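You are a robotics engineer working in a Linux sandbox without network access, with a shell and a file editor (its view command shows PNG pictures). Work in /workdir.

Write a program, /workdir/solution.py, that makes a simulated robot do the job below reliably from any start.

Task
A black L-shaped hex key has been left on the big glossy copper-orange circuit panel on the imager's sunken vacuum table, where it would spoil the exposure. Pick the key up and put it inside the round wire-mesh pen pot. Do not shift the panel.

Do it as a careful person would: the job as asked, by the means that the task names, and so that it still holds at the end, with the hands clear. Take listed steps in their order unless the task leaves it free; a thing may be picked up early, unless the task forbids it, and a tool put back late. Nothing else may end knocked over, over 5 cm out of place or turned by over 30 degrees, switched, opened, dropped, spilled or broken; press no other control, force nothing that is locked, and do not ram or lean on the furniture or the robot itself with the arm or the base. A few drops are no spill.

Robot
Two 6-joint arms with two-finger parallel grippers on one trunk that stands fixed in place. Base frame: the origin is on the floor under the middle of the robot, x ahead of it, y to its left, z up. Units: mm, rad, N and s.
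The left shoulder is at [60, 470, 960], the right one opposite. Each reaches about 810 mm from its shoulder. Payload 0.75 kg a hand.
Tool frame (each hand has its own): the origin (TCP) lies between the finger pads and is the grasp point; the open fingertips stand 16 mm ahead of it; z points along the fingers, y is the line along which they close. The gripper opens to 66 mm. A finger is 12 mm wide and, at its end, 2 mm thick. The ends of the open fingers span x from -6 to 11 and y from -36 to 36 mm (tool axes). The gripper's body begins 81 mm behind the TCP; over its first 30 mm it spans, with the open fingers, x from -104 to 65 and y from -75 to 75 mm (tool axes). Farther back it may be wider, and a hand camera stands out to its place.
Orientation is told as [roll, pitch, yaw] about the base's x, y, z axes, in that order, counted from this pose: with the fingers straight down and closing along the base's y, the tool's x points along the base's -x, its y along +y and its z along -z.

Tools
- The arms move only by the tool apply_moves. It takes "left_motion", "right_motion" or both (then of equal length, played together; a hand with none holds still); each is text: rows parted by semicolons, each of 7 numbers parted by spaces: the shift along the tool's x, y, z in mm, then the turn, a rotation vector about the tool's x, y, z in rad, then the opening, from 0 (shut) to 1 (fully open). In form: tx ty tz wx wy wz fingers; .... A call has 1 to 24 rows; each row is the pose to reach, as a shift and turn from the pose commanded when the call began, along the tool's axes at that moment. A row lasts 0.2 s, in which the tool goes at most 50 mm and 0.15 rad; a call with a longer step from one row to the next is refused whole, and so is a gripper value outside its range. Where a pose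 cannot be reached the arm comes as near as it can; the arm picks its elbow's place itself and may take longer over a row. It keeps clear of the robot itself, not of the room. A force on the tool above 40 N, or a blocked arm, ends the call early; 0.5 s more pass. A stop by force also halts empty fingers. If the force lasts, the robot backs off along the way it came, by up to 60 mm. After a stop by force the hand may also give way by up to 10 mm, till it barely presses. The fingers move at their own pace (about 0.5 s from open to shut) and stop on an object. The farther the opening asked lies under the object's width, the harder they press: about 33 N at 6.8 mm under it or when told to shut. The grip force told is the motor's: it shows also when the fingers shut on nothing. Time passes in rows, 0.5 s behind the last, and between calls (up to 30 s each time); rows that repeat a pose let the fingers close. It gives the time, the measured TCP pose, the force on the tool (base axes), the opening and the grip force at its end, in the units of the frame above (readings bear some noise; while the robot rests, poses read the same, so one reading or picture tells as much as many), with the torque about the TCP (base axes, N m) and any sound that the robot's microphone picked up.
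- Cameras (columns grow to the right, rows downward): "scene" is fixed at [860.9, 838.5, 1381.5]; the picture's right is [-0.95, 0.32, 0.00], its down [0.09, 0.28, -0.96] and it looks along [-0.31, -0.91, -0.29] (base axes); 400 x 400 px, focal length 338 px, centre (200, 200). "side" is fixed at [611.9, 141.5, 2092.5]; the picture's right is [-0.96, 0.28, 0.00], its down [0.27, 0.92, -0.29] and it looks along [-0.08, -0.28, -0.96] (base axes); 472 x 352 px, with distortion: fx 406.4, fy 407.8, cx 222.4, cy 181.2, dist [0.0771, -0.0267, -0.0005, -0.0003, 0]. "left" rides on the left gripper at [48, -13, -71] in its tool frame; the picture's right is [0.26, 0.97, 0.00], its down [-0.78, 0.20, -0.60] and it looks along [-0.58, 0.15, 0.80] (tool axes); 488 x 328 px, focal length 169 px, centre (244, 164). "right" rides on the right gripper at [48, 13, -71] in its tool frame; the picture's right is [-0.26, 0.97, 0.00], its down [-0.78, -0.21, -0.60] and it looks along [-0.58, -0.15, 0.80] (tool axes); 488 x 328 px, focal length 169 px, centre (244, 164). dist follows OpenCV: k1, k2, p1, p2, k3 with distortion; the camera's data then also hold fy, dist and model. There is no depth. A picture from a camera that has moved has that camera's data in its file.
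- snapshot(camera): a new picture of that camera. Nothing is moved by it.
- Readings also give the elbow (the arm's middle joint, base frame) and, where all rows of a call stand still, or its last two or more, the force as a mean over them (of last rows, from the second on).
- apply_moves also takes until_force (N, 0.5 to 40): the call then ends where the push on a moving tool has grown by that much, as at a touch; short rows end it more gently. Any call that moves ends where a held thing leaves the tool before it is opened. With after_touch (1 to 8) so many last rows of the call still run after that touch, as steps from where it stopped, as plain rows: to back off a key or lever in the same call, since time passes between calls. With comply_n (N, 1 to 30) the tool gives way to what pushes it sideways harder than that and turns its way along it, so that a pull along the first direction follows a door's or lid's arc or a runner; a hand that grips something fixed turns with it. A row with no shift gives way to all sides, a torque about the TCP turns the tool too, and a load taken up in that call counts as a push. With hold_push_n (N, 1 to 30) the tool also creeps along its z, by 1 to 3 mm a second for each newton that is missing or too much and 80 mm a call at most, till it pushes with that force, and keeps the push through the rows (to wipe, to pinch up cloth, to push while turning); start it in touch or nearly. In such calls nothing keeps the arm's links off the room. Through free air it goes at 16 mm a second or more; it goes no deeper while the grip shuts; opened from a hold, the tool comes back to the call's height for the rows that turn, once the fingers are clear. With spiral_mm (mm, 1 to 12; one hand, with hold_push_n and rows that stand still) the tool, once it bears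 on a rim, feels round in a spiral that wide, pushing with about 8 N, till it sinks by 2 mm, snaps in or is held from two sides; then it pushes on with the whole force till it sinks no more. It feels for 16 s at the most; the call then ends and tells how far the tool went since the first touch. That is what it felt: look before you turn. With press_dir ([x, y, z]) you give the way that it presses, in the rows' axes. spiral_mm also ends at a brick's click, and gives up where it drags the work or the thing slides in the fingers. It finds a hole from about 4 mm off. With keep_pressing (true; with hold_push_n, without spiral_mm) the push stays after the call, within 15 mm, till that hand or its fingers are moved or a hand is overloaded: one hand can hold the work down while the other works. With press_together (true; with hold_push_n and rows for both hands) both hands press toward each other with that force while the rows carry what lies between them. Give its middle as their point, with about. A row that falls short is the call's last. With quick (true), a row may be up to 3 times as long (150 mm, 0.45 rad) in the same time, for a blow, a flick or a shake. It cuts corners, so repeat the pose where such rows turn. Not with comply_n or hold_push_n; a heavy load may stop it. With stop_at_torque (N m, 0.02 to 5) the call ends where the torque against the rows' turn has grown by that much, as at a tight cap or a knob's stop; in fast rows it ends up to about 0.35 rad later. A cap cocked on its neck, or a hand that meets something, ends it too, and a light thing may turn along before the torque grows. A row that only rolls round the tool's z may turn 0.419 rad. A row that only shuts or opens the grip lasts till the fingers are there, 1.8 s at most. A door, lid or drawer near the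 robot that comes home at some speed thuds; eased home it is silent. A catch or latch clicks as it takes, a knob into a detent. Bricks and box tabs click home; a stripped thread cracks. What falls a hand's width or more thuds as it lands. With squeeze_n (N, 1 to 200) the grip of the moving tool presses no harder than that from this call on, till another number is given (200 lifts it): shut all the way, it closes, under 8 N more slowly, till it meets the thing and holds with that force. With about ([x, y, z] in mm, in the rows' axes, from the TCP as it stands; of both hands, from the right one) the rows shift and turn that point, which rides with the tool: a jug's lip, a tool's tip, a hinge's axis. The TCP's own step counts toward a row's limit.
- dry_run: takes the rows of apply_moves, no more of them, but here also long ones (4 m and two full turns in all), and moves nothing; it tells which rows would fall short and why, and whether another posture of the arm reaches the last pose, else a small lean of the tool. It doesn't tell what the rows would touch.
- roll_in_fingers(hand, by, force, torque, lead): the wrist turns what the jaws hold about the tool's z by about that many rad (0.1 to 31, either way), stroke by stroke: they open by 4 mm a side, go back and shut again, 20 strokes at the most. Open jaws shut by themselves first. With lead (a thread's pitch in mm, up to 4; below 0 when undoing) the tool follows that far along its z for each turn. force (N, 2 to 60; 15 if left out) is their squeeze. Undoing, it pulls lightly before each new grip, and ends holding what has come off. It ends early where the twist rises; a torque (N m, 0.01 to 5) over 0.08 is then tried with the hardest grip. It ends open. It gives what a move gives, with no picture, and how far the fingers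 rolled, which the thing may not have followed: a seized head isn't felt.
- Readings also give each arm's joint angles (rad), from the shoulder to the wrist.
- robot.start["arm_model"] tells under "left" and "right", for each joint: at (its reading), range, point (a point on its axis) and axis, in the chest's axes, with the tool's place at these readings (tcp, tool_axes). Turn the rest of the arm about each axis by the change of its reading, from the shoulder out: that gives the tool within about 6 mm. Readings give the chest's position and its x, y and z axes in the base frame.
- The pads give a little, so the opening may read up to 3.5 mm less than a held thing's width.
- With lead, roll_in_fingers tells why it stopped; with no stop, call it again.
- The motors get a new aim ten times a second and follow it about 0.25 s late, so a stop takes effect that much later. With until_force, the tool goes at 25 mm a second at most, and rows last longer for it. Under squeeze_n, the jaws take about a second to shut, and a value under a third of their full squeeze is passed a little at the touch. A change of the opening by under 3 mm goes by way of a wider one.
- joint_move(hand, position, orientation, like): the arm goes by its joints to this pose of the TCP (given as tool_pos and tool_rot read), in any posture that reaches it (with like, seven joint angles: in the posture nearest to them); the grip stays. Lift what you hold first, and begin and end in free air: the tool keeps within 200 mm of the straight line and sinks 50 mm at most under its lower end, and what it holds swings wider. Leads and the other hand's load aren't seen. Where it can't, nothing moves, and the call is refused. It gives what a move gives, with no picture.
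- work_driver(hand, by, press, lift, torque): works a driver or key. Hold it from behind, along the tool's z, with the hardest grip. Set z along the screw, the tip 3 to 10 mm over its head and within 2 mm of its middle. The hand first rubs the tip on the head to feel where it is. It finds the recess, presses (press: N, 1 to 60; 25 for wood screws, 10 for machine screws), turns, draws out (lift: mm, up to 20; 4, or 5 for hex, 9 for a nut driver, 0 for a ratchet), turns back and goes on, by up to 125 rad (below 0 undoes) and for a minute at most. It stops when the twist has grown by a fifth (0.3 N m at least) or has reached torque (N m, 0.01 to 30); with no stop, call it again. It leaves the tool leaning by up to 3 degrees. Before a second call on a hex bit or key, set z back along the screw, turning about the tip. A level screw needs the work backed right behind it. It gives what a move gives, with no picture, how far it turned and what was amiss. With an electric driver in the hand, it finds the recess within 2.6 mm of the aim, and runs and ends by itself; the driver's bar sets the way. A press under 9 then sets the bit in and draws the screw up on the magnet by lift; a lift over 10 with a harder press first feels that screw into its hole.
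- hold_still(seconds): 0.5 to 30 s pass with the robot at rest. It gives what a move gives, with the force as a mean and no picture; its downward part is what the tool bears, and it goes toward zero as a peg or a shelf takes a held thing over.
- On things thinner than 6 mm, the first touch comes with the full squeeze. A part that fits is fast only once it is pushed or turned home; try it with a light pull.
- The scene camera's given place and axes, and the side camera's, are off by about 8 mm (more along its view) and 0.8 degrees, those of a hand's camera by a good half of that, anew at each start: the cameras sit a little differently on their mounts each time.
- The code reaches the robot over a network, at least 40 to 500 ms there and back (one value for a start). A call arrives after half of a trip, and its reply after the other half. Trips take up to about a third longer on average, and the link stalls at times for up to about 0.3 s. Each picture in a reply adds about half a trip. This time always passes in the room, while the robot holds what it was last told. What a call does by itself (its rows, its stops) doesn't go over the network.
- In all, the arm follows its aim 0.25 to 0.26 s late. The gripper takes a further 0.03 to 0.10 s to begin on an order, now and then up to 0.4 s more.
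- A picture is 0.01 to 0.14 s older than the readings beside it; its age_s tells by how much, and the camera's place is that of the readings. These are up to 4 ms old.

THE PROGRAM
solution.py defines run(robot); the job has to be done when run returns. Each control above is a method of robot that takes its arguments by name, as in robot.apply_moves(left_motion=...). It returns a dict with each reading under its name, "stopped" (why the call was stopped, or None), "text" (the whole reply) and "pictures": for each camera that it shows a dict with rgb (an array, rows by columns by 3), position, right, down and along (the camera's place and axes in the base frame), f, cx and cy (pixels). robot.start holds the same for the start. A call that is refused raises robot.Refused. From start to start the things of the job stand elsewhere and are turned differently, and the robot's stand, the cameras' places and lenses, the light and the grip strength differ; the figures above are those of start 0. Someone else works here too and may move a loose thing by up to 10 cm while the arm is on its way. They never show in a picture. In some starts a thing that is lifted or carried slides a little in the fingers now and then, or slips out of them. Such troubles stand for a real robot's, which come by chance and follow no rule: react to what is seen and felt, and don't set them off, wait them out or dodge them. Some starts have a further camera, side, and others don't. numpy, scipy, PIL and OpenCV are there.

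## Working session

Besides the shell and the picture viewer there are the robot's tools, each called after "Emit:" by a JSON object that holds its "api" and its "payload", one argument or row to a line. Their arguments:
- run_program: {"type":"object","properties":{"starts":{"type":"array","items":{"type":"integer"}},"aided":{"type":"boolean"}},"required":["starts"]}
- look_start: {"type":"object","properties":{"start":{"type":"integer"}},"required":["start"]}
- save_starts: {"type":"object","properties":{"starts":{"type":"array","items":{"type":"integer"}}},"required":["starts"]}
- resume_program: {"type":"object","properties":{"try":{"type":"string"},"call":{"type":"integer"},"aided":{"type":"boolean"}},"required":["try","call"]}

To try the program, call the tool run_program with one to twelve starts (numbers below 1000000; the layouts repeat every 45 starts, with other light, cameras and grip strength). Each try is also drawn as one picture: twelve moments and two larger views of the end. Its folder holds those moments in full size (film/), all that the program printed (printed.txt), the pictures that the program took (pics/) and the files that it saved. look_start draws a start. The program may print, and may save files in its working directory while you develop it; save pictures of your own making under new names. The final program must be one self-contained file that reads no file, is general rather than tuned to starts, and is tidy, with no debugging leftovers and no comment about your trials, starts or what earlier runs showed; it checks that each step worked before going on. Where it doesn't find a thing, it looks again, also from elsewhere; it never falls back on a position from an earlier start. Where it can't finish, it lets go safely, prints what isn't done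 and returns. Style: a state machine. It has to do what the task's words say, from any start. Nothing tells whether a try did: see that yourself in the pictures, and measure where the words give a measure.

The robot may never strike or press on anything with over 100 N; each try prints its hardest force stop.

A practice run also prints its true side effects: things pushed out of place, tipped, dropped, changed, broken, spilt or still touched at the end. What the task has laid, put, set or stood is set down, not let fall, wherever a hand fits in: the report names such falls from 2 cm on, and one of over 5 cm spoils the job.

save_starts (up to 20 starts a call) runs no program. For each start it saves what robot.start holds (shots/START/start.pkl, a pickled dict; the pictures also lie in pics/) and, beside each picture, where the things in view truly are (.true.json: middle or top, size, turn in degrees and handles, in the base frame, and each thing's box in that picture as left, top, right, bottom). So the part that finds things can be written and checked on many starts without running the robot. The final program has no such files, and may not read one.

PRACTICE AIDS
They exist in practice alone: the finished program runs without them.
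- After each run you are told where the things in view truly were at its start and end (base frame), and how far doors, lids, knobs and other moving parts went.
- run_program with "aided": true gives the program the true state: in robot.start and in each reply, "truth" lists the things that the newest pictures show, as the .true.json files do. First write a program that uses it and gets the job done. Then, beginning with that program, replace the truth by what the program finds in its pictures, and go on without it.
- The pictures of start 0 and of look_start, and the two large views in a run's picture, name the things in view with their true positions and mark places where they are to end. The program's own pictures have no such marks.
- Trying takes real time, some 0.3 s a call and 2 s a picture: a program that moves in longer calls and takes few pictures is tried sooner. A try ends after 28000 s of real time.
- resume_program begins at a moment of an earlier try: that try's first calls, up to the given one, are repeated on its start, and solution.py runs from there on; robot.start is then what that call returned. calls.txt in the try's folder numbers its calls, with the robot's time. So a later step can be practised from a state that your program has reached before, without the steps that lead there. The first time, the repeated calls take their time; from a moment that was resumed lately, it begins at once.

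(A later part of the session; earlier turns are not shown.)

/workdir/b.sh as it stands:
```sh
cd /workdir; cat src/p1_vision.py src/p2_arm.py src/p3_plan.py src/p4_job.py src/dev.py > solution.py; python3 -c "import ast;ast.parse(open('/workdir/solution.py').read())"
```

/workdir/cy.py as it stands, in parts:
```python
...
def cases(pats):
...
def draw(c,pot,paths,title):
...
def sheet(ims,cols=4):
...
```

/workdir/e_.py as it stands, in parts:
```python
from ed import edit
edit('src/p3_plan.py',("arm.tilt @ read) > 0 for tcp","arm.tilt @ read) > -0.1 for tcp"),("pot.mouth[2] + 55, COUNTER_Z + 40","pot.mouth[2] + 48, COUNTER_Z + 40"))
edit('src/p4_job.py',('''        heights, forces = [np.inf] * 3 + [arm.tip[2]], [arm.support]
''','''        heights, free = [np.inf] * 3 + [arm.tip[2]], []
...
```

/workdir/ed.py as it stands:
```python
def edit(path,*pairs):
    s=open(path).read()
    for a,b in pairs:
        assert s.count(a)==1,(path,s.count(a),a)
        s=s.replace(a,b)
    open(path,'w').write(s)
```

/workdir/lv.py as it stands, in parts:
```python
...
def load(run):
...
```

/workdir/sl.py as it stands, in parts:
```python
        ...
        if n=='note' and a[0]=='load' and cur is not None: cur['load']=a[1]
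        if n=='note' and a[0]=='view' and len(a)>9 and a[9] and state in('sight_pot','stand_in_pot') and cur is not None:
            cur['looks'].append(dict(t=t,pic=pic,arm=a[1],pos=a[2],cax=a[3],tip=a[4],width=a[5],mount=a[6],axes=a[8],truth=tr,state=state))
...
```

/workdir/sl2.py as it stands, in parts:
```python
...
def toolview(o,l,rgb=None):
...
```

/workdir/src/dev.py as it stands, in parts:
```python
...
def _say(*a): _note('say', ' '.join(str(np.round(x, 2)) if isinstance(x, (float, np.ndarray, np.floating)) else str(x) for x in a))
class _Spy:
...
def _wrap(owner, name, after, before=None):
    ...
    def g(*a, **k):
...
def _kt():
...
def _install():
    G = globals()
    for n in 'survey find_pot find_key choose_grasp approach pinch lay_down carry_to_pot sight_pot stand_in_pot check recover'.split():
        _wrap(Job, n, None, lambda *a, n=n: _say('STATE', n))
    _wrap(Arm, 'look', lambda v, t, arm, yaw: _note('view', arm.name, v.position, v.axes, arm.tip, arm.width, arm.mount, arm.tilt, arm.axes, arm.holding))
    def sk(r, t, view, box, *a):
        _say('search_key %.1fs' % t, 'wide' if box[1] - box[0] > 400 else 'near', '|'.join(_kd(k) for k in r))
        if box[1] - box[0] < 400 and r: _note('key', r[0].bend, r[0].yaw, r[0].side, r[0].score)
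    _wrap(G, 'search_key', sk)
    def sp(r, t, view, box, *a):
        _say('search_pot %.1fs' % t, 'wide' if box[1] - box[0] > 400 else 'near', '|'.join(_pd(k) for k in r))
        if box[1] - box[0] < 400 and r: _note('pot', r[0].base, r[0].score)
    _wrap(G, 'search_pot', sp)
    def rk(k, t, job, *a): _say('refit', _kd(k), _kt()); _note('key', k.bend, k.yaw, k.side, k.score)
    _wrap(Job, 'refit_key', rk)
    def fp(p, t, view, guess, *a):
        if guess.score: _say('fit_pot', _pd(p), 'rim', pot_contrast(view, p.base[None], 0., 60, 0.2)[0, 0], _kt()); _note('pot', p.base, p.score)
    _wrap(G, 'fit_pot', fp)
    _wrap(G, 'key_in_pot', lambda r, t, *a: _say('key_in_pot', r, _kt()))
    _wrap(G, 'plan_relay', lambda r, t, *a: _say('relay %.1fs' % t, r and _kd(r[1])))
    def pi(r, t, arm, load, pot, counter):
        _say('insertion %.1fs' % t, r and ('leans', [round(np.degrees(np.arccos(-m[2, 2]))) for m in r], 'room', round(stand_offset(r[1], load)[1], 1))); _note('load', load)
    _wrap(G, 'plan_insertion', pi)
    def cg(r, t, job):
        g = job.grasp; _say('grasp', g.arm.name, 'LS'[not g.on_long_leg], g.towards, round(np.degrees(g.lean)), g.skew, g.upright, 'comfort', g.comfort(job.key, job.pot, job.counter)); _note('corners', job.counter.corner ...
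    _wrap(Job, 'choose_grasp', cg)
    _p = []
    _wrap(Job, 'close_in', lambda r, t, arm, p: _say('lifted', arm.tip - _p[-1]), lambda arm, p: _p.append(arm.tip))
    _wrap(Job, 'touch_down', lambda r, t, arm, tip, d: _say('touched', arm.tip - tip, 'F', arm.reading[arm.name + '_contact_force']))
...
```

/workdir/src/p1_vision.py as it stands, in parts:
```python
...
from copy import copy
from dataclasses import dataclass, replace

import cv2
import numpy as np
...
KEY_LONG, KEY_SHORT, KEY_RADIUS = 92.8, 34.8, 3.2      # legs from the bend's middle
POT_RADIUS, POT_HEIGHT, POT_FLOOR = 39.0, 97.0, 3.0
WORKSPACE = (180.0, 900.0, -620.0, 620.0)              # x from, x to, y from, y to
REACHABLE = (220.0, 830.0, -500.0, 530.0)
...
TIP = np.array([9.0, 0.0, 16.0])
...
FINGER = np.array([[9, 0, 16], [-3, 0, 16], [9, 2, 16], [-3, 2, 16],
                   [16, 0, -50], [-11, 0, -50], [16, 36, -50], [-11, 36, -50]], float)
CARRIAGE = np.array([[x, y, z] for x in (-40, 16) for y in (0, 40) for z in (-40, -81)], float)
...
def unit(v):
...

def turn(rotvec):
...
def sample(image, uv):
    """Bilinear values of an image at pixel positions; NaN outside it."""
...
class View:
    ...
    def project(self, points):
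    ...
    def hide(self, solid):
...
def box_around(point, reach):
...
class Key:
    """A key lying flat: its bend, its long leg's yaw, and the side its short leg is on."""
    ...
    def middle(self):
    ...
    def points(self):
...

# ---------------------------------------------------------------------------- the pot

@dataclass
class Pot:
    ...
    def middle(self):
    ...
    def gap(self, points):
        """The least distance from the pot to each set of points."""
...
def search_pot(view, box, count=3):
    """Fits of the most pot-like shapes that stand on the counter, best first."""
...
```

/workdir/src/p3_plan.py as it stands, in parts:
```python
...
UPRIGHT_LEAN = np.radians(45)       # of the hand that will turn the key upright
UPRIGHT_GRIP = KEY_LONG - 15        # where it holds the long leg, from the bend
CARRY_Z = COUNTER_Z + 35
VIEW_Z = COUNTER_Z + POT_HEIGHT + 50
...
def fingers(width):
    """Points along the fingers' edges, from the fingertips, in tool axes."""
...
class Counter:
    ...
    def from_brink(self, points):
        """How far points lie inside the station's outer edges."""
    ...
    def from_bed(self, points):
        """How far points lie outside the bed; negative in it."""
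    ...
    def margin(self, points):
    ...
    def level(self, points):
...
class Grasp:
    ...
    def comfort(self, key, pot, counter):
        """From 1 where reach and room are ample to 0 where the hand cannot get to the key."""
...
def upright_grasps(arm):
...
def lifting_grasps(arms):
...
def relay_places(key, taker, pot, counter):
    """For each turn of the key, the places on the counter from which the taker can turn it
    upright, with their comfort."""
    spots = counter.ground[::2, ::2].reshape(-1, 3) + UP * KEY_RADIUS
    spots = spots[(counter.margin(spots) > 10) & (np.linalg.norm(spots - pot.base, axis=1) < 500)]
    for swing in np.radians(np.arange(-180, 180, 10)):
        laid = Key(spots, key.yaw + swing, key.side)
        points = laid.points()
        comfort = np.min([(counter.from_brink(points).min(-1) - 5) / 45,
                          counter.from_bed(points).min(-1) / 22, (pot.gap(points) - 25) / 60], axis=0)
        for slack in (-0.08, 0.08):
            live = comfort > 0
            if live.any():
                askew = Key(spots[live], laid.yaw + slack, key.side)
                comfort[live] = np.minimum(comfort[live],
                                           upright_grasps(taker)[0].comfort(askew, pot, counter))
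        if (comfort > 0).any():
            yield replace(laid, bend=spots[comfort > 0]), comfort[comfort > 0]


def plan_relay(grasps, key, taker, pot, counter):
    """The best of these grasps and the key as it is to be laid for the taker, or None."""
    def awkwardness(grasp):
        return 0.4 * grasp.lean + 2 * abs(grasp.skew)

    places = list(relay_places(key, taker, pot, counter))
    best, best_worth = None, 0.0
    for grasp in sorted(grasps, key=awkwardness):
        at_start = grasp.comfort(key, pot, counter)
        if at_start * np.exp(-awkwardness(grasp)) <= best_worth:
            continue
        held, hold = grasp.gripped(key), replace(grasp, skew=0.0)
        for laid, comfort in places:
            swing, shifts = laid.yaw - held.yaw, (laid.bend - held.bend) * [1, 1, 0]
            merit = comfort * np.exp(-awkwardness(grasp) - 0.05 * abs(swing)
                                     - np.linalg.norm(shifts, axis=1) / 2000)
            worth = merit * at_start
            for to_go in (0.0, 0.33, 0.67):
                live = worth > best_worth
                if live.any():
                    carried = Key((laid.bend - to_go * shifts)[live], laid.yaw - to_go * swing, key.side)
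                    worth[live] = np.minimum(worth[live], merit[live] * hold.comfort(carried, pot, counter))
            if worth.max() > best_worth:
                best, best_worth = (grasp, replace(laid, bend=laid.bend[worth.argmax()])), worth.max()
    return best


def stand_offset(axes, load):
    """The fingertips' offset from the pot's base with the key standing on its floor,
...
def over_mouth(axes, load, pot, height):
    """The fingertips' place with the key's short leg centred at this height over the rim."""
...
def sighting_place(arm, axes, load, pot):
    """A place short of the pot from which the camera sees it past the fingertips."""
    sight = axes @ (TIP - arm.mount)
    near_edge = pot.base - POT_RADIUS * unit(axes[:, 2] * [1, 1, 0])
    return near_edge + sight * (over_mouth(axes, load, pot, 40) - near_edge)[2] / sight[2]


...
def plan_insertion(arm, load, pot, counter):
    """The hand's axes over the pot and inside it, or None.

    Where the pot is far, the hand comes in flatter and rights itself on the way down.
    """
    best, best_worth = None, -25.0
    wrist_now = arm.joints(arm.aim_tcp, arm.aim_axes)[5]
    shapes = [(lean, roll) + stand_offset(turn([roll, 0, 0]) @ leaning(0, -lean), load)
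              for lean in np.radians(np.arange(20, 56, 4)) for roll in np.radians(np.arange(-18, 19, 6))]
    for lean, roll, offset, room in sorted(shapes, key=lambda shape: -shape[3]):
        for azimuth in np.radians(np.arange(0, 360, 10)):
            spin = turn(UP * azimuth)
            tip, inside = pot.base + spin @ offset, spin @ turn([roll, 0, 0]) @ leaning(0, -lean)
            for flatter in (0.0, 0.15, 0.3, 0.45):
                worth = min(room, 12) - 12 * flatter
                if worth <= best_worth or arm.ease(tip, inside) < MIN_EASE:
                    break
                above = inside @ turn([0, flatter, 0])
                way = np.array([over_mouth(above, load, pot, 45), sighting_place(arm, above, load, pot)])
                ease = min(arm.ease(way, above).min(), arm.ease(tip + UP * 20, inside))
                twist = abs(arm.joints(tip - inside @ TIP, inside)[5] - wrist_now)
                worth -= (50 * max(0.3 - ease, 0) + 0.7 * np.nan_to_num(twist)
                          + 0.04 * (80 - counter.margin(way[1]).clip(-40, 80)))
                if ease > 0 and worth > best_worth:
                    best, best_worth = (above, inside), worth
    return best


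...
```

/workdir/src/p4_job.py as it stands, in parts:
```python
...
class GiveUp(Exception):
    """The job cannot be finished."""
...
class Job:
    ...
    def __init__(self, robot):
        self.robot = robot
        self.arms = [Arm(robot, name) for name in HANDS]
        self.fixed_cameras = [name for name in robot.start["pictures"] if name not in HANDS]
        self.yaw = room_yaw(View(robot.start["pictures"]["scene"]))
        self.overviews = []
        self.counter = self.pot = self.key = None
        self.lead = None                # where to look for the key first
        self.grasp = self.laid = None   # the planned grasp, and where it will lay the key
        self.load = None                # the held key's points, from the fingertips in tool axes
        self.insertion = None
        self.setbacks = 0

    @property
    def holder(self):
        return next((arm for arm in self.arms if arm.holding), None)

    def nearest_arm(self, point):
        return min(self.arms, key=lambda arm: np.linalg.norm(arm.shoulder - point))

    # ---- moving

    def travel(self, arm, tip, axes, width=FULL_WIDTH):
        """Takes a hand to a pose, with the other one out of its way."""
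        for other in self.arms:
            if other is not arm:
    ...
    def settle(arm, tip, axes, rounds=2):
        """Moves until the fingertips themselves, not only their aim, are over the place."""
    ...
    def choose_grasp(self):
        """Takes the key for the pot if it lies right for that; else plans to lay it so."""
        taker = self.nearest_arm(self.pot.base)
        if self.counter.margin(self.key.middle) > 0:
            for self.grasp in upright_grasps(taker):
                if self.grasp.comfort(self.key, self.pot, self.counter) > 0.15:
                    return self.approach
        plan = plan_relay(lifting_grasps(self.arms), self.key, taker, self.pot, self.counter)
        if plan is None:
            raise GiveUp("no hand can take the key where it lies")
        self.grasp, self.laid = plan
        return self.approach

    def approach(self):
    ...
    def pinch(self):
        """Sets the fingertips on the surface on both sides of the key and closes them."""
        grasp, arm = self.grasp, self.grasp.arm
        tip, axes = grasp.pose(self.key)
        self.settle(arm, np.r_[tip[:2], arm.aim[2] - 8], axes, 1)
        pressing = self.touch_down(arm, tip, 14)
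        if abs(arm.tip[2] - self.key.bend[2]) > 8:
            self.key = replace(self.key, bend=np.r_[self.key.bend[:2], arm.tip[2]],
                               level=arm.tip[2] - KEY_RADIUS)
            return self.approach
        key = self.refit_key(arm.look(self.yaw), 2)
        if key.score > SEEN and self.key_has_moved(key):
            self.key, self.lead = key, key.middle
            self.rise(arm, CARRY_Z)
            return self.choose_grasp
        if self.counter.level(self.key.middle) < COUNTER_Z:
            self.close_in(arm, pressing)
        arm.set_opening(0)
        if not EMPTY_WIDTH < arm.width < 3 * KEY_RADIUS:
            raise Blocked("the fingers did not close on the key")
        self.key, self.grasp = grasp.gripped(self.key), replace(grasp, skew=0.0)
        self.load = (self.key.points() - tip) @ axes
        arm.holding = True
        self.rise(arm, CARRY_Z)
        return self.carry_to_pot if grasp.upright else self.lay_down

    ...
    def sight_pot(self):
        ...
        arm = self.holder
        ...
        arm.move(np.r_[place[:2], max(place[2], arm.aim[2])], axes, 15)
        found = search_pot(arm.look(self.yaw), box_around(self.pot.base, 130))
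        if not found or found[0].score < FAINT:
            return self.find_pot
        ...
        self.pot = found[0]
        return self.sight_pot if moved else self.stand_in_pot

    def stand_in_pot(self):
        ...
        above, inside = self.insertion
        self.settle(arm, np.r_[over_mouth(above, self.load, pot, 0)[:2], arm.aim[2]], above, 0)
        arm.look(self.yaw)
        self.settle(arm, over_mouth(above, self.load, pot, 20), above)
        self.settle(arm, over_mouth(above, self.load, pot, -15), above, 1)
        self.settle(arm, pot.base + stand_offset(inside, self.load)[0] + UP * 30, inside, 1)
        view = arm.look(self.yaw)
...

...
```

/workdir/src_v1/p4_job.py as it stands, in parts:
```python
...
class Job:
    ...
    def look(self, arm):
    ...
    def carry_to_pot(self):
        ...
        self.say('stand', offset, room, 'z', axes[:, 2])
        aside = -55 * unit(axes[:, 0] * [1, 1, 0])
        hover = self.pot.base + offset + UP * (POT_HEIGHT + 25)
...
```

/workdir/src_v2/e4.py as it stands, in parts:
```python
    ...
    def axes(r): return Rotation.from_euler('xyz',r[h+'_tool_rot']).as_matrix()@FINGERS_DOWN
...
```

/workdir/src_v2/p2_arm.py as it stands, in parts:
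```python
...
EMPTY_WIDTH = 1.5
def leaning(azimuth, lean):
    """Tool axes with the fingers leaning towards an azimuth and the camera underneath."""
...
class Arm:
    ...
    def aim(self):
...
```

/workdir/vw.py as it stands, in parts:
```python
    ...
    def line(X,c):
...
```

```bash
cd /workdir && python3 sl2.py 22 13 15 4
```

```text
(no output)
```

View /workdir/v/a.png

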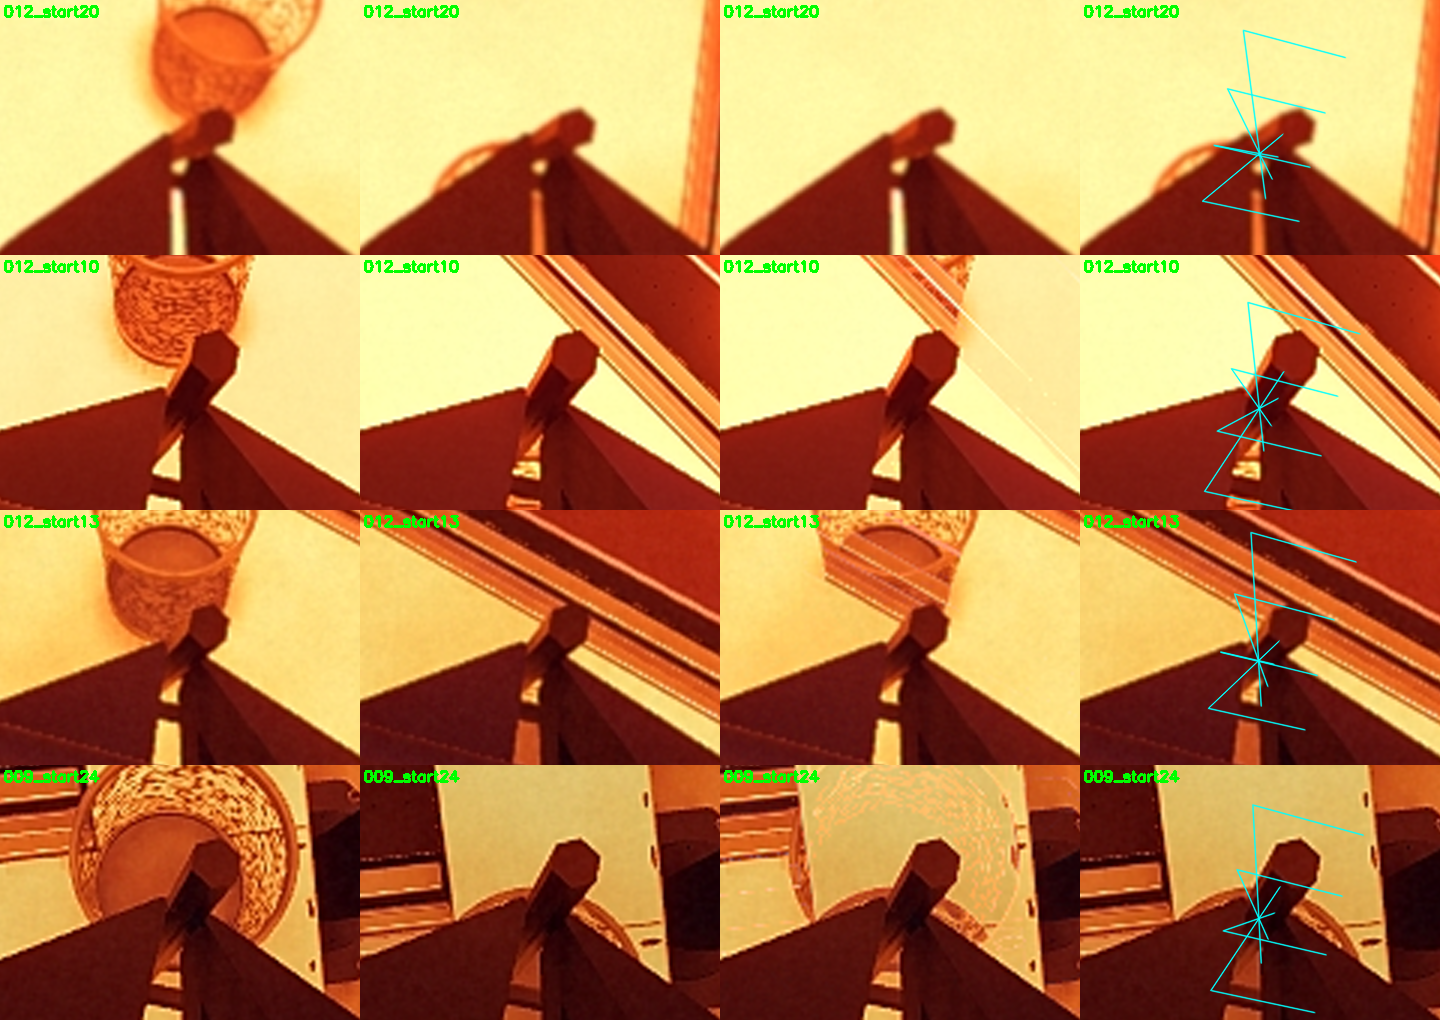

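```bash
cd /workdir && cat > sl3.py <<'EOF'
import sys,pickle; from sl2 import *
def swung(load,angles):
    grip=load[0]+unit(load[5]-load[0])*(KEY_LONG-15)
    return grip+(load-grip)@np.swapaxes(turn(np.multiply.outer(angles,[0,1,0])),-1,-2)
def fit(v,load):
    ang=np.arange(0.15,1.6,0.015); best=[]
    for dy in (-3,0,3):
        P=swung(load,ang)+[0,dy,0]
        leg=P[:,:1]+np.linspace(0,.9,10)[:,None]*(P[:,7]-P[:,0])[:,None]
        way=unit(P[:,7]-P[:,0]); out=unit(np.cross([0,1,0],P[:,0]-v.position))
        around=np.concatenate([leg[:,-3:]+7*out[:,None],(P[:,7]+5*way+1.5*out)[:,None]],1)
        mid=sample(v.green,v.project(leg+out[:,None])); ar=sample(v.green,v.project(around))
        s=np.log((ar.mean(1)+20)/(np.fmax.reduce(mid,1)+20)); s=np.where(np.isfinite(mid[:,-2:]).all(1),np.nan_to_num(s),0)
        j=s.argmax(); best.append((s.max(),ang[j],dy,mid[j].round(),ar[j].round()))
    return max(best,key=lambda b:b[0])
import warnings; warnings.simplefilter('ignore'); np.set_printoptions(linewidth=200)
def view(o,l,rgb):
    v=toolview(o,l,rgb)
    for side in(-1,1):
        for solid in(FINGER,CARRIAGE): v.hide((solid+[0,l['width']/2,0])*[1,side,1]-TIP)
    return v
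rng=np.random.default_rng(0); syn={}
for i,o in enumerate(H):
    ls=o['looks']
    for k in range(len(ls)-1):
        if k==0 or ls[k]['state']=='sight_pot' and ls[k+1]['state']!='sight_pot':
            rgb=np.maximum(ls[k]['pic']['rgb'],ls[k+1]['pic']['rgb']); v=view(o,ls[k],rgb)
            b=fit(v,o['load'])
            if b[0]>.25: print(i,o['run'],'%.2f a%.2f r%.2f'%b[:3],*b[3:])
    if i in(1,35): continue
    for a in (.25,.3,.35,.4,.45,.5,.6,.8,1.1,1.4):
        P=swung(o['load'],a)+rng.normal(0,1,3); uv=v.project(P); m=np.zeros(rgb.shape[:2],np.uint8)
        cv2.polylines(m,[(uv[[3,0,7]]*16).astype(np.int32)],False,255,6,cv2.LINE_AA,4); m=cv2.GaussianBlur(m,(0,0),.7)[...,None]/255.
        b=fit(view(o,ls[k],rgb*(1-m)+m*[150,38,15]),o['load'])
        syn.setdefault((o['load'][7,1]>o['load'][0,1],a),[]).append(b[0]>.45 and abs(b[1]-a)<.08)
for k in sorted(syn): print(k,'%.2f'%np.mean(syn[k]),len(syn[k]))
EOF
OMP_NUM_THREADS=1 python3 sl3.py
```

```text
0 009_start0 0.38 a0.39 r-3.00 [ nan  nan  nan  46.  nan  nan  nan  nan 127. 155.] [239. 236. 235. 236.]
1 009_start1 0.32 a0.40 r-3.00 [112. 118. 114. 105. 101. 102. 104. 108. 105. 110.] [151. 162. 181. 181.]
2 009_start12 0.44 a0.31 r3.00 [ nan  nan  22.  nan  nan  nan  nan 121. 113. 112.] [218. 228. 205. 143.]
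8 010_start5 0.90 a1.29 r-3.00 [52. 55. 62. 65. 67. 66. 66. 60. 62. 62.] [232. 231. 226.  90.]
10 010_start7 0.45 a1.27 r0.00 [119.  89.  89.  88.  89.  90.  93. 118.  99. 101.] [239. 239. 201. 115.]
10 010_start7 0.40 a1.23 r-3.00 [ 99.  92.  90.  92.  91. 134. 140. 114. 118. 121.] [254. 240. 204. 177.]
11 010_start8 0.70 a1.30 r3.00 [ 86.  41.  34.  34.  36.  34.  36.  42.  59. 102.] [205. 232. 230. 230.]
13 012_start10 0.37 a1.48 r-3.00 [137.  63.  48.  50.  55.  60.  66.  85.  67. 144.] [252. 255. 121. 243.]
15 012_start13 0.58 a1.54 r-3.00 [48. 51. 56. 53. 55. 62. 62. 61. 59. 56.] [252. 158.  49.  48.]
35 020_start23 1.14 a0.57 r0.00 [53. 61. 47. 44. 43. 45. 45. 48. 47. 50.] [202. 233. 244. 249.]
35 020_start23 0.98 a0.51 r0.00 [66. 51. 33. 32. 35. 39. 40. 43. 48. 56.] [175. 203. 227. 232.]
(np.False_, 0.25) 1.00 1
(np.False_, 0.3) 1.00 1
(np.False_, 0.35) 1.00 1
(np.False_, 0.4) 1.00 1
(np.False_, 0.45) 1.00 1
(np.False_, 0.5) 1.00 1
(np.False_, 0.6) 1.00 1
(np.False_, 0.8) 1.00 1
(np.False_, 1.1) 1.00 1
(np.False_, 1.4) 1.00 1
(np.True_, 0.25) 0.00 35
(np.True_, 0.3) 0.20 35
(np.True_, 0.35) 0.51 35
(np.True_, 0.4) 0.94 35
(np.True_, 0.45) 1.00 35
(np.True_, 0.5) 1.00 35
(np.True_, 0.6) 1.00 35
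(np.True_, 0.8) 0.89 35
(np.True_, 1.1) 0.91 35
(np.True_, 1.4) 0.89 35
```

```bash
cd /workdir && python3 - <<'EOF'
from ed import edit
edit('sl3.py',("""        around=np.concatenate([leg[:,-3:]+7*out[:,None],(P[:,7]+5*way+1.5*out)[:,None]],1)
        mid=sample(v.green,v.project(leg+out[:,None])); ar=sample(v.green,v.project(around))
        s=np.log((ar.mean(1)+20)/(np.fmax.reduce(mid,1)+20)); s=np.where(np.isfinite(mid[:,-2:]).all(1),np.nan_to_num(s),0)
""","""        G=lambda X: sample(v.green,v.project(X))
        mid=G(leg+out[:,None]); ar=np.c_[G(leg[:,-3:]+7*out[:,None]).mean(1),G(leg[:,-3:]-8*out[:,None]).mean(1),G(P[:,7]+5*way+1.5*out)]
        s=np.log((np.fmin.reduce(ar,1).clip(0,140)+20)/(np.fmax.reduce(mid,1)+20)); s=np.where(np.isfinite(mid[:,-2:]).all(1),np.nan_to_num(s),0)
"""),("b[0]>.45","b[0]>.35"),("if b[0]>.25","if b[0]>.15"))
EOF
OMP_NUM_THREADS=1 python3 sl3.py | grep -v False_
```

```text
35 020_start23 0.69 a0.55 r0.00 [59. 60. 55. 47. 46. 47. 48. 47. 46. 48.] [224. 188. 248.]
35 020_start23 0.62 a0.51 r0.00 [66. 51. 33. 32. 35. 39. 40. 43. 48. 56.] [202. 214. 232.]
(np.True_, 0.25) 0.00 35
(np.True_, 0.3) 0.11 35
(np.True_, 0.35) 0.49 35
(np.True_, 0.4) 0.83 35
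(np.True_, 0.45) 1.00 35
(np.True_, 0.5) 1.00 35
(np.True_, 0.6) 1.00 35
(np.True_, 0.8) 0.91 35
(np.True_, 1.1) 0.89 35
(np.True_, 1.4) 0.80 35
```

```bash
cd /workdir && cp -r src src_v3 && python3 - <<'EOF'
from ed import edit
edit('src/p1_vision.py',("""# ---------------------------------------------------------------------------- the pot
""",'''def swung(load, angle):
    """The points of a key held upright (tool axes), swung towards the line of the fingers."""
    grip = load[0] + unit(load[5] - load[0]) * UPRIGHT_GRIP
    return grip + (load - grip) @ turn(np.multiply.outer(angle, [0, -1, 0]))


def swing_in_fingers(view, load):
    """How far (rad) the held key has swung. The view's camera has to be given in tool axes.

    As it was gripped, the fingers hide its short leg; once it has swung, that shows past them.
    """
    def green(points):
        return sample(view.green, view.project(points))

    angles = np.arange(0.15, 1.6, 0.015)
    bends, ends = (np.stack([swung(load, angles)[:, i] + [0, y, 0] for y in (-3, 0, 3)]) for i in (0, 7))
    leg, out = np.linspace(bends, ends, 11)[:10], unit(np.cross([0, 1, 0], bends - view.position))
    around = np.fmin.reduce([green(leg[-3:] + 7 * out).mean(0), green(leg[-3:] - 8 * out).mean(0),
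                             green(ends + 5 * unit(ends - bends) + 1.5 * out)])
    within = green(leg + out)
    contrast = (around.clip(0, 140) + 20) / (np.fmax.reduce(within) + 20)
    contrast = np.nan_to_num(contrast * np.isfinite(within[-2:]).all(0)).max(0)
    return angles[contrast.argmax()] if contrast.max() > 1.3 else 0.0


# ---------------------------------------------------------------------------- the pot
'''),("""POT_RADIUS, POT_HEIGHT, POT_FLOOR = 39.0, 97.0, 3.0
""","""UPRIGHT_GRIP = KEY_LONG - 15                           # where the key is held for the pot
POT_RADIUS, POT_HEIGHT, POT_FLOOR = 39.0, 97.0, 3.0
"""))
edit('src/p3_plan.py',("""UPRIGHT_GRIP = KEY_LONG - 15        # where it holds the long leg, from the bend
""",""),
("unit(axes[:, 2] * [1, 1, 0])","unit(axes[:, 0] * [1, 1, 0])"),
("""    shapes = [(lean, roll) + stand_offset(turn([roll, 0, 0]) @ leaning(0, -lean), load)
              for lean in np.radians(np.arange(20, 56, 4)) for roll in np.radians(np.arange(-18, 19, 6))]
""","""    x, _, z = load[0] - load[5]
    leans, rolls = np.arctan2(-x, z) + np.radians(np.arange(-25, 12, 4)), np.radians(np.arange(-18, 19, 6))
    shapes = [(lean, roll) + stand_offset(turn([roll, 0, 0]) @ leaning(0, -lean), load)
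              for lean in leans for roll in rolls]
"""))
edit('src/p4_job.py',
("""        self.load = None                # the held key's points, from the fingertips in tool axes
        self.insertion = None
""","""        self.gripped = None             # the key's points, from the fingertips in tool axes
        self.swing = 0.0                # how far it has since swung in the fingers
        self.insertion = self.sighting = None
        self.missed_short_leg = False
"""),
("""    def nearest_arm(self""","""    @property
    def load(self):
        return swung(self.gripped, self.swing)

    def nearest_arm(self"""),
("""        self.load = (self.key.points() - tip) @ axes
""","""        self.gripped, self.swing = (self.key.points() - tip) @ axes, 0.0
"""),
("""        found = search_pot(arm.look(self.yaw), box_around(self.pot.base, 130))
""","""        self.sighting = arm.look(self.yaw)
        found = search_pot(self.sighting, box_around(self.pot.base, 130))
"""),
("""        return self.sight_pot if moved else self.stand_in_pot
""",'''        return self.sight_pot if moved else self.sight_load

    def sight_load(self):
        """Brings the key over the pot and checks that it hangs as the plan takes it to."""
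        arm, above = self.holder, self.insertion[0]
        self.settle(arm, np.r_[over_mouth(above, self.load, self.pot, 0)[:2], arm.aim[2]], above, 0)
        view = arm.look(self.yaw)
        view.position, view.axes = arm.mount - TIP, arm.camera_axes
        view.green = np.maximum(view.green, self.sighting.green)    # dark only what rides along
        swing = swing_in_fingers(view, self.gripped)
        if abs(swing - self.swing) < 0.12:
            return self.stand_in_pot
        self.swing = swing
        return self.sight_pot
'''),
("""        self.settle(arm, np.r_[over_mouth(above, self.load, pot, 0)[:2], arm.aim[2]], above, 0)
        arm.look(self.yaw)
        self.settle(arm, over_mouth(above, self.load, pot, 20), above)
        self.settle(arm, over_mouth(above, self.load, pot, -15), above, 1)
""","""        likely = swung(self.gripped, max(self.swing, 0.1))      # a slight swing does not show
        self.settle(arm, over_mouth(above, likely, pot, 20), above)
        self.settle(arm, over_mouth(above, likely, pot, -15), above, 1)
"""))
edit('src/dev.py',("sight_pot stand_in_pot","sight_pot sight_load stand_in_pot"),("    _wrap(G, 'key_in_pot'","    _wrap(G, 'swing_in_fingers', lambda r, t, *a: _say('swing', r, _kt()))\n    _wrap(G, 'key_in_pot'"))
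EOF
cat > sl4.py <<'EOF'
from sl2 import *
for i,o in enumerate(H):
    ls=o['looks']; v=toolview(o,ls[0]); w=toolview(o,ls[1])
    for side in(-1,1):
        for solid in(FINGER,CARRIAGE): v.hide((solid+[0,ls[0]['width']/2,0])*[1,side,1]-TIP)
    v.green=np.maximum(v.green,w.green); print(round(swing_in_fingers(v,o['load']),2),end=' ')
print(swung(o['load'],.5)[0],o['load'][0])
EOF
python3 sl4.py
cat > mc2.py <<'EOF'
from cy import *
import time
rng=np.random.default_rng(int(sys.argv[1])); ims=[]; out=[]
C=list(cases(['012*','013*']))[int(sys.argv[1])::2][:8]
for run,arm,load_,pot,c,key,k0,right in C:
    arm.tilt=np.eye(3); arms=[arm,right]; paths=[]; im=draw(c,pot,[],run)
    n=0
    while n<25:
        a=k0.middle if rng.random()<.4 else pot.base; m=key.middle+rng.random()*(a-key.middle)+rng.normal(0,30,3)
        kk=Key(np.zeros(3),rng.uniform(0,6.28),int(rng.choice([-1,1]))); kk.bend=m-kk.long_way*45-kk.short_way*10; kk.bend[2]=c.level(m)+KEY_RADIUS
        P=kk.points()
        if pot.gap(P)<3 or c.from_brink(m)<0: continue
        fb=c.from_bed(P)
        if c.from_bed(m)<0 and fb.max()>-5: continue
        n+=1
        ok=c.margin(kk.middle)>0 and any(g.comfort(kk,pot,c)>.15 for g in upright_grasps(arm))
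        if not ok: ok=plan_relay(lifting_grasps(arms),kk,arm,pot,c) is not None
        out.append(ok); px=lambda p:(int((p[1]-WORKSPACE[2])/2)-130,int((p[0]-WORKSPACE[0])/2))
        col=(0,160,0) if ok else (0,0,255)
        cv2.line(im,px(P[0]),px(P[5]),col,1+(not ok)); cv2.line(im,px(P[0]),px(P[7]),col,1+(not ok))
    ims.append(im)
print(np.mean(out)); pickle.dump(ims,open('mc2_%s.pkl'%sys.argv[1],'wb'))
EOF
cat > mc2.sh <<'EOF'
export OMP_NUM_THREADS=1; timeout 570 python3 mc2.py 0 & timeout 570 python3 mc2.py 1; wait
python3 -c "
from cy import *
sheet(pickle.load(open('mc2_0.pkl','rb'))+pickle.load(open('mc2_1.pkl','rb')))"
EOF
time bash mc2.sh
```

```text
0.0 0.0 0.0 0.0 0.0 0.0 0.0 0.0 0.0 0.0 0.0 0.0 0.0 0.0 0.0 0.0 0.0 0.0 0.0 0.0 0.0 0.0 0.0 0.0 0.0 0.0 0.0 0.0 0.0 0.0 0.0 0.0 0.0 0.0 0.0 0.55 0.0 0.0 [-2.41665172e+01  4.12513376e-14  7.23902195e+01] [-5.72756493e+01  4.12513376e-14  5.27501659e+01]
0.915
0.95
real	6m22.746s
user	11m43.980s
sys	0m0.587s
```

View /workdir/v/a.png

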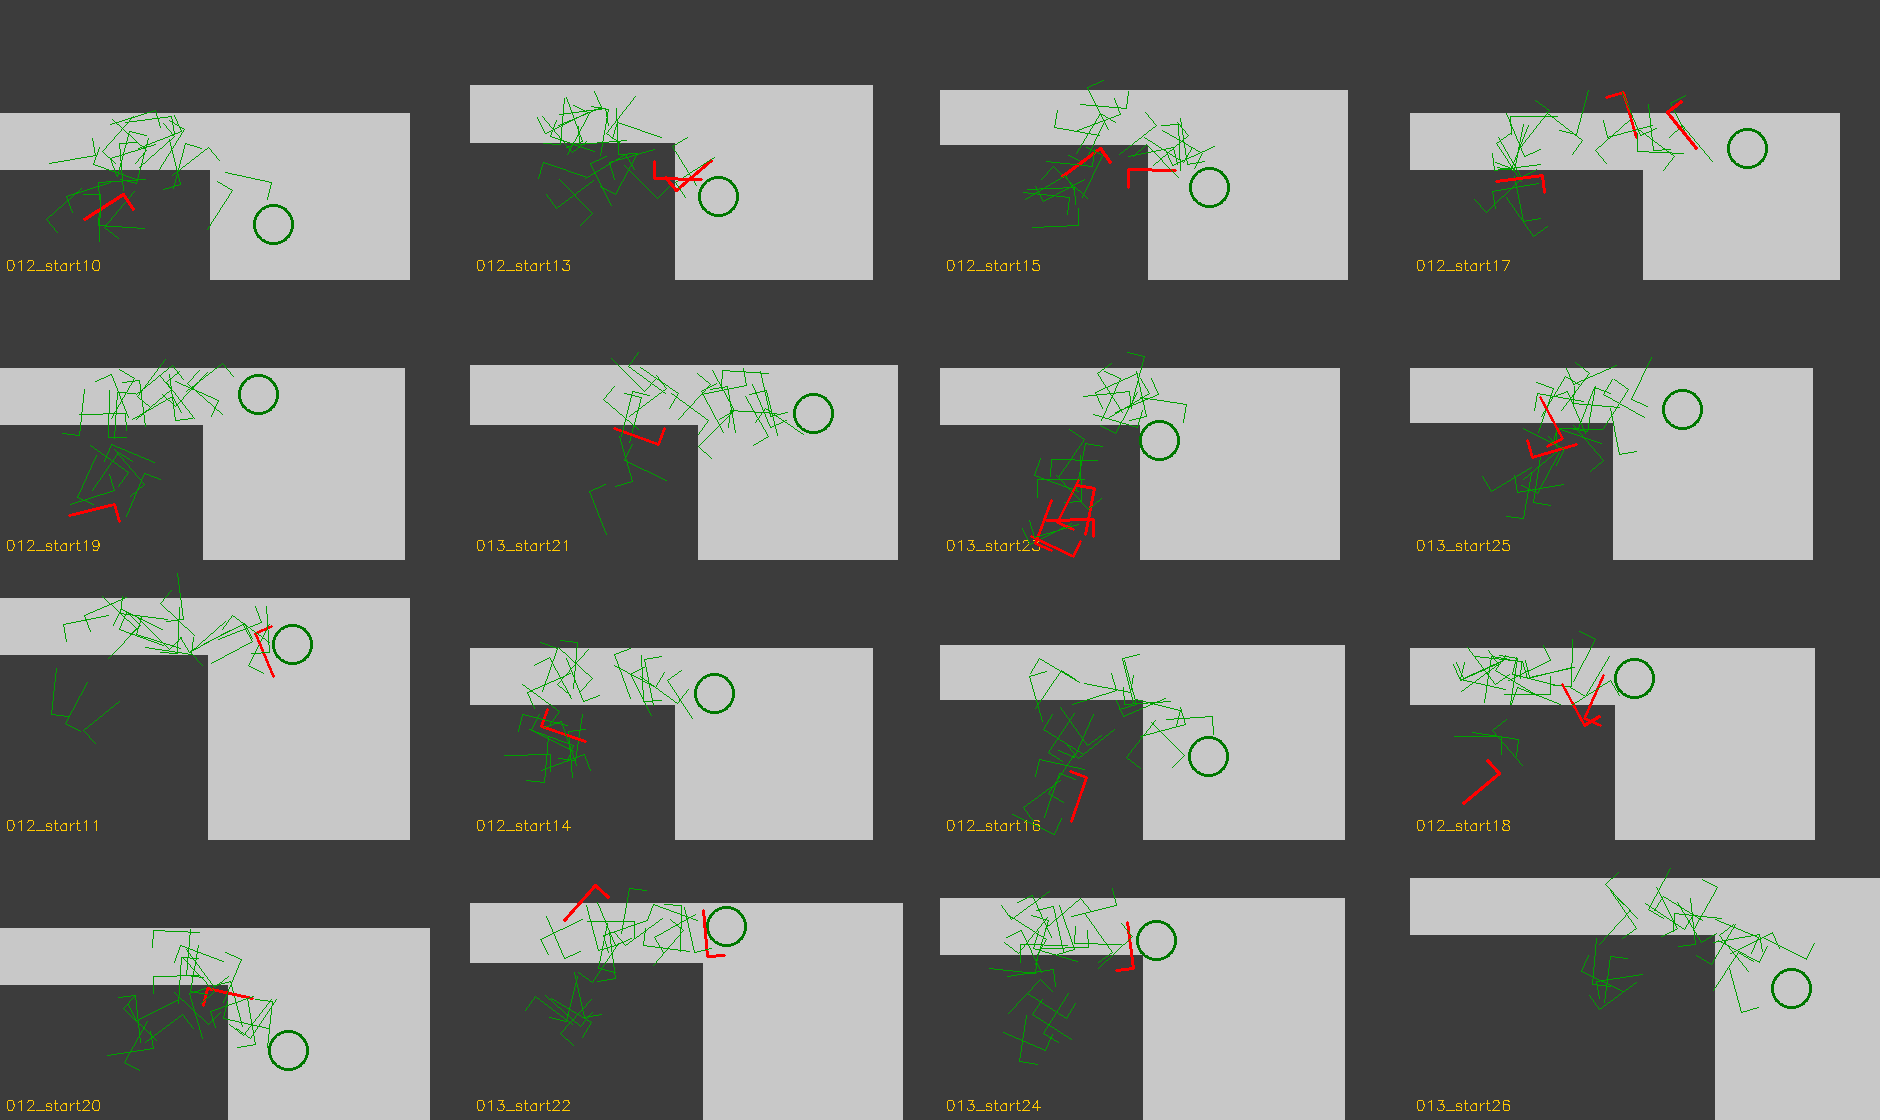

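```bash
cd /workdir && cat > mc3.py <<'EOF'
from cy import *
import time
rng=np.random.default_rng(int(sys.argv[1])); bad=[]; N=0; t0=time.time()
C=list(cases(['012*','013*']))[int(sys.argv[1])::2]
memo={}
while time.time()-t0<480:
  for run,arm,load_,pot,c,key,k0,right in C:
    arm.tilt=np.eye(3); arms=[arm,right]
    while True:
        a=k0.middle if rng.random()<.5 else pot.base; m=key.middle+min(rng.random()*1.2,1)*(a-key.middle)+rng.normal(0,30,3)
        kk=Key(np.zeros(3),rng.uniform(0,6.28),int(rng.choice([-1,1]))); kk.bend=m-kk.long_way*45-kk.short_way*10; kk.bend[2]=c.level(m)+KEY_RADIUS
        P=kk.points(); com=kk.bend+kk.long_way*34+kk.short_way*5
        if pot.gap(P)<3 or c.from_brink(com)<8: continue
        if (c.from_bed(m)<0 and c.from_bed(P).max()>-5) or (c.from_bed(m)>0 and c.from_bed(com)<8): continue
        break
    N+=1
    if c.margin(kk.middle)>0 and any(g.comfort(kk,pot,c)>.15 for g in upright_grasps(arm)): continue
    if plan_relay(lifting_grasps(arms),kk,arm,pot,c) is None:
        b=max(g.comfort(kk,pot,c) for g in lifting_grasps(arms)); bad.append((run,kk.bend,kk.yaw,kk.side))
        print(run,kk.middle.round(),round(np.degrees(kk.yaw)),kk.side,'start comfort %.2f'%b,'pot %.0f bed %.0f'%(pot.gap(P),c.from_bed(kk.middle)))
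print(len(bad),N); pickle.dump(bad,open('bad%s.pkl'%sys.argv[1],'wb'))
EOF
export OMP_NUM_THREADS=1; timeout 570 python3 mc3.py 0 & timeout 570 python3 mc3.py 1; wait
```

```text
013_start24 [637. -68. 877.] 129 -1 start comfort 0.71 pot 204 bed -111
013_start28 [395. 221. 903.] 34 1 start comfort -0.03 pot 11 bed 130
012_start16 [ 696. -185.  877.] 271 1 start comfort 0.51 pot 298 bed -228
012_start20 [558. 218. 903.] 273 1 start comfort -0.23 pot 12 bed 125
012_start16 [ 685. -154.  877.] 279 -1 start comfort 0.86 pot 263 bed -197
012_start11 [353. 182. 903.] 192 -1 start comfort -0.30 pot 5 bed 130
012_start16 [ 699. -126.  877.] 138 -1 start comfort -0.37 pot 253 bed -169
012_start20 [575. 164. 903.] 358 -1 start comfort -0.06 pot 6 bed 71
012_start20 [566. -41. 877.] 299 -1 start comfort 0.83 pot 181 bed -98
012_start20 [636. -54. 877.] 21 1 start comfort 0.90 pot 226 bed -147
10 207
012_start19 [634. -91. 877.] 141 -1 start comfort 0.73 pot 250 bed -134
013_start23 [ 735. -171.  877.] 166 1 start comfort -1.00 pot 259 bed -209
013_start29 [600. -62. 877.] 303 1 start comfort 0.98 pot 185 bed -164
013_start23 [ 679. -129.  877.] 358 -1 start comfort 1.00 pot 199 bed -166
013_start25 [509. -86. 877.] 70 1 start comfort 0.47 pot 209 bed -46
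013_start21 [518. -28. 877.] 44 -1 start comfort 0.13 pot 290 bed -51
012_start15 [ 637. -134.  877.] 272 -1 start comfort 1.00 pot 235 bed -170
012_start17 [ 570. -148.  877.] 2 -1 start comfort 0.78 pot 419 bed -53
013_start23 [ 672. -155.  877.] 263 1 start comfort 0.86 pot 212 bed -192
013_start23 [ 665. -153.  877.] 301 1 start comfort 0.97 pot 200 bed -191
012_start19 [ 647. -176.  877.] 288 -1 start comfort 1.00 pot 319 bed -179
013_start23 [523. -96. 877.] 18 -1 start comfort 0.74 pot 124 bed -55
013_start25 [ 490. -104.  877.] 272 1 start comfort 0.58 pot 208 bed -28
012_start17 [589. -90. 877.] 64 1 start comfort 1.00 pot 354 bed -72
012_start19 [ 699. -162.  877.] 159 -1 start comfort 0.71 pot 354 bed -204
013_start29 [646. -81. 877.] 244 -1 start comfort 0.60 pot 235 bed -183
012_start17 [ 635. -116.  877.] 271 1 start comfort 0.25 pot 375 bed -117
013_start23 [520. -24. 877.] 27 -1 start comfort -0.05 pot 52 bed -52
012_start15 [526. -43. 877.] 206 1 start comfort 1.00 pot 155 bed -58
012_start17 [ 596. -147.  877.] 259 -1 start comfort 1.00 pot 387 bed -79
013_start27 [ 501. -134.  877.] 255 1 start comfort 1.00 pot 341 bed -33
013_start23 [562. -82. 877.] 310 -1 start comfort 0.42 pot 89 bed -95
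012_start17 [506. 281. 903.] 226 -1 start comfort -0.30 pot 7 bed 179
013_start29 [591. -66. 877.] 326 1 start comfort 1.00 pot 178 bed -169
24 240
```

```bash
cd /workdir && grep -n "missed_short_leg\|sight_load" src/p4_job.py && python3 - <<'EOF'
from ed import edit
edit('src/p3_plan.py',
('''    """For each turn of the key, the places on the counter from which the taker can turn it
    upright, with their comfort."""''','''    """For each turn of the key, the safe places on the counter, with their comfort.

    With a taker, only those from which that arm can turn the key upright.
    """'''),
("""            if live.any():
                askew =""","""            if taker and live.any():
                askew ="""),
('''    """The best of these grasps and the key as it is to be laid for the taker, or None."""''',
 '''    """The best of these grasps and the key as it is to be laid on the counter, or None."""'''))
edit('src/p4_job.py',
("""        plan = plan_relay(lifting_grasps(self.arms), self.key, taker, self.pot, self.counter)
        if plan is None:
            raise GiveUp("no hand can take the key where it lies")
        self.grasp, self.laid = plan
        return self.approach
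""","""        grasps = lifting_grasps(self.arms)
        choices = [[grasp for grasp in grasps if grasp.on_long_leg]] * self.missed_short_leg + [grasps]
        for choice, next_hand in product(choices, (taker, None)):
            plan = plan_relay(choice, self.key, next_hand, self.pot, self.counter)
            if plan is not None:
                self.grasp, self.laid = plan
                return self.approach
        raise GiveUp("no hand can take the key where it lies")
"""),
("""        if not EMPTY_WIDTH < arm.width < 3 * KEY_RADIUS:
            raise Blocked""","""        caught = EMPTY_WIDTH < arm.width < 3 * KEY_RADIUS
        self.missed_short_leg = not (caught or grasp.on_long_leg)       # it may be standing up
        if not caught:
            raise Blocked"""))
edit('src/p1_vision.py',("from dataclasses import dataclass, replace\n","from dataclasses import dataclass, replace\nfrom itertools import product\n"))
EOF
cat > mc4.py <<'EOF'
from cy import *
import time
bad=pickle.load(open('bad0.pkl','rb'))+pickle.load(open('bad1.pkl','rb'))
C={x[0]:x for x in cases(['012*','013*'])}
for run,bend,yaw,side in bad[int(sys.argv[1])::2]:
    _,arm,load_,pot,c,key,k0,right=C[run]; arm.tilt=np.eye(3); arms=[arm,right]; kk=Key(bend,yaw,side); s='%s %s %d %d'%(run,kk.middle.round(),np.degrees(yaw),side)
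    for step in range(4):
        if c.margin(kk.middle)>0 and any(g.comfort(kk,pot,c)>.15 for g in upright_grasps(arm)): s+=' OK'; break
        t=time.process_time(); p=plan_relay(lifting_grasps(arms),kk,arm,pot,c) or plan_relay(lifting_grasps(arms),kk,None,pot,c)
        if p is None: s+=' NONE'; break
        g,kk=p; s+=' |%.0fs %s %s %d %.1f -> %s %d'%(time.process_time()-t,g.arm.name[0],'SL'[g.on_long_leg],np.degrees(g.lean),g.skew,kk.middle[:2].round(),np.degrees(kk.yaw)%360)
    print(s)
EOF
export OMP_NUM_THREADS=1; timeout 570 python3 mc4.py 0 & timeout 570 python3 mc4.py 1; wait
```

```text
34:        self.missed_short_leg = False
310:        return self.sight_pot if moved else self.sight_load
312:    def sight_load(self):
012_start19 [634. -91. 877.] 140 -1 NONE
013_start29 [600. -62. 877.] 302 1 |18s r S 40 0.0 -> [374. -76.] 262 |1s r L 19 0.0 -> [ 363. -182.] 112 OK
013_start25 [509. -86. 877.] 69 1 |8s r L 19 0.0 -> [ 412. -176.] 259 |1s r L 19 0.0 -> [ 409. -156.] 119 OK
012_start15 [ 637. -134.  877.] 271 -1 |15s r S 40 0.0 -> [ 386. -130.] 251 |2s r L 19 0.0 -> [ 411. -154.] 101 OK
013_start23 [ 672. -155.  877.] 263 1 |8s r L 52 -0.2 -> [ 432. -139.] 323 |1s r L 19 0.0 -> [ 417. -138.] 123 OK
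012_start19 [ 647. -176.  877.] 287 -1 |26s r S 28 0.0 -> [ 439. -278.] 77 |1s r L 19 0.0 -> [ 414. -134.] 97 OK
013_start25 [ 490. -104.  877.] 272 1 |10s r S 19 0.0 -> [402. -93.] 302 |1s r L 19 0.0 -> [ 408. -147.] 122 OK
012_start19 [ 699. -162.  877.] 159 -1 NONE
012_start17 [ 635. -116.  877.] 270 1 |4s r L 40 -0.4 -> [ 475. -108.] 290 |2s r L 37 0.0 -> [ 459. -129.] 140 OK
012_start15 [526. -43. 877.] 205 1 |22s r L 25 0.4 -> [ 414. -251.] 45 |1s r L 19 0.0 -> [426. -96.] 95 OK
013_start27 [ 501. -134.  877.] 254 1 |16s r S 19 0.2 -> [ 431. -131.] 284 |1s r L 19 0.0 -> [ 412. -153.] 114 OK
012_start17 [506. 281. 903.] 226 -1 NONE
013_start24 [637. -68. 877.] 129 -1 |5s r S 49 0.0 -> [ 349. -164.] 239 |3s r L 19 0.0 -> [ 342. -194.] 99 OK
012_start16 [ 696. -185.  877.] 271 1 |4s r S 49 0.2 -> [446. 115.] 341 |1s l L 37 0.0 -> [435. 326.] 71 OK
012_start16 [ 685. -154.  877.] 278 -1 |10s r S 49 0.0 -> [507. 103.] 318 |1s l S 31 -0.2 -> [433. 233.] 228 OK
012_start16 [ 699. -126.  877.] 137 -1 NONE
012_start20 [566. -41. 877.] 298 -1 NONE
013_start23 [ 735. -171.  877.] 165 1 NONE
013_start23 [ 679. -129.  877.] 357 -1 |17s r L 40 0.4 -> [ 428. -285.] 267 |2s r L 19 0.0 -> [ 416. -164.] 107 OK
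013_start21 [518. -28. 877.] 44 -1 |2s r L 19 0.0 -> [ 411. -206.] 244 |1s r S 19 0.0 -> [ 417. -114.] 94 OK
012_start17 [ 570. -148.  877.] 2 -1 NONE
013_start23 [ 665. -153.  877.] 301 1 |17s r S 40 0.0 -> [ 423. -166.] 261 |1s r L 19 0.0 -> [ 418. -157.] 121 OK
013_start23 [523. -96. 877.] 17 -1 |13s r L 19 0.2 -> [ 426. -176.] 277 |2s r L 19 0.0 -> [ 416. -164.] 107 OK
012_start17 [589. -90. 877.] 63 1 |16s r L 28 0.0 -> [ 453. -224.] 273 |2s r L 22 0.0 -> [465. -24.] 83 OK
013_start29 [646. -81. 877.] 244 -1 |6s r L 52 -0.2 -> [364. -89.] 314 |1s r S 19 0.0 -> [ 364. -136.] 84 OK
013_start23 [520. -24. 877.] 26 -1 NONE
012_start17 [ 596. -147.  877.] 259 -1 |13s r S 31 0.2 -> [ 489. -145.] 269 |3s r L 19 0.0 -> [ 459. -139.] 129 OK
013_start23 [562. -82. 877.] 309 -1 |25s r S 19 -0.4 -> [ 413. -128.] 229 |1s r L 19 0.0 -> [ 414. -154.] 109 OK
013_start29 [591. -66. 877.] 325 1 |28s r S 31 0.0 -> [361. -95.] 245 |1s r L 19 0.0 -> [ 361. -184.] 115 OK
013_start28 [395. 221. 903.] 33 1 NONE
012_start20 [558. 218. 903.] 273 1 NONE
012_start11 [353. 182. 903.] 192 -1 NONE
012_start20 [575. 164. 903.] 357 -1 NONE
012_start20 [636. -54. 877.] 20 1 |17s r L 40 0.2 -> [ 455. -188.] 290 |1s r L 19 0.0 -> [ 418. -157.] 120 OK
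```

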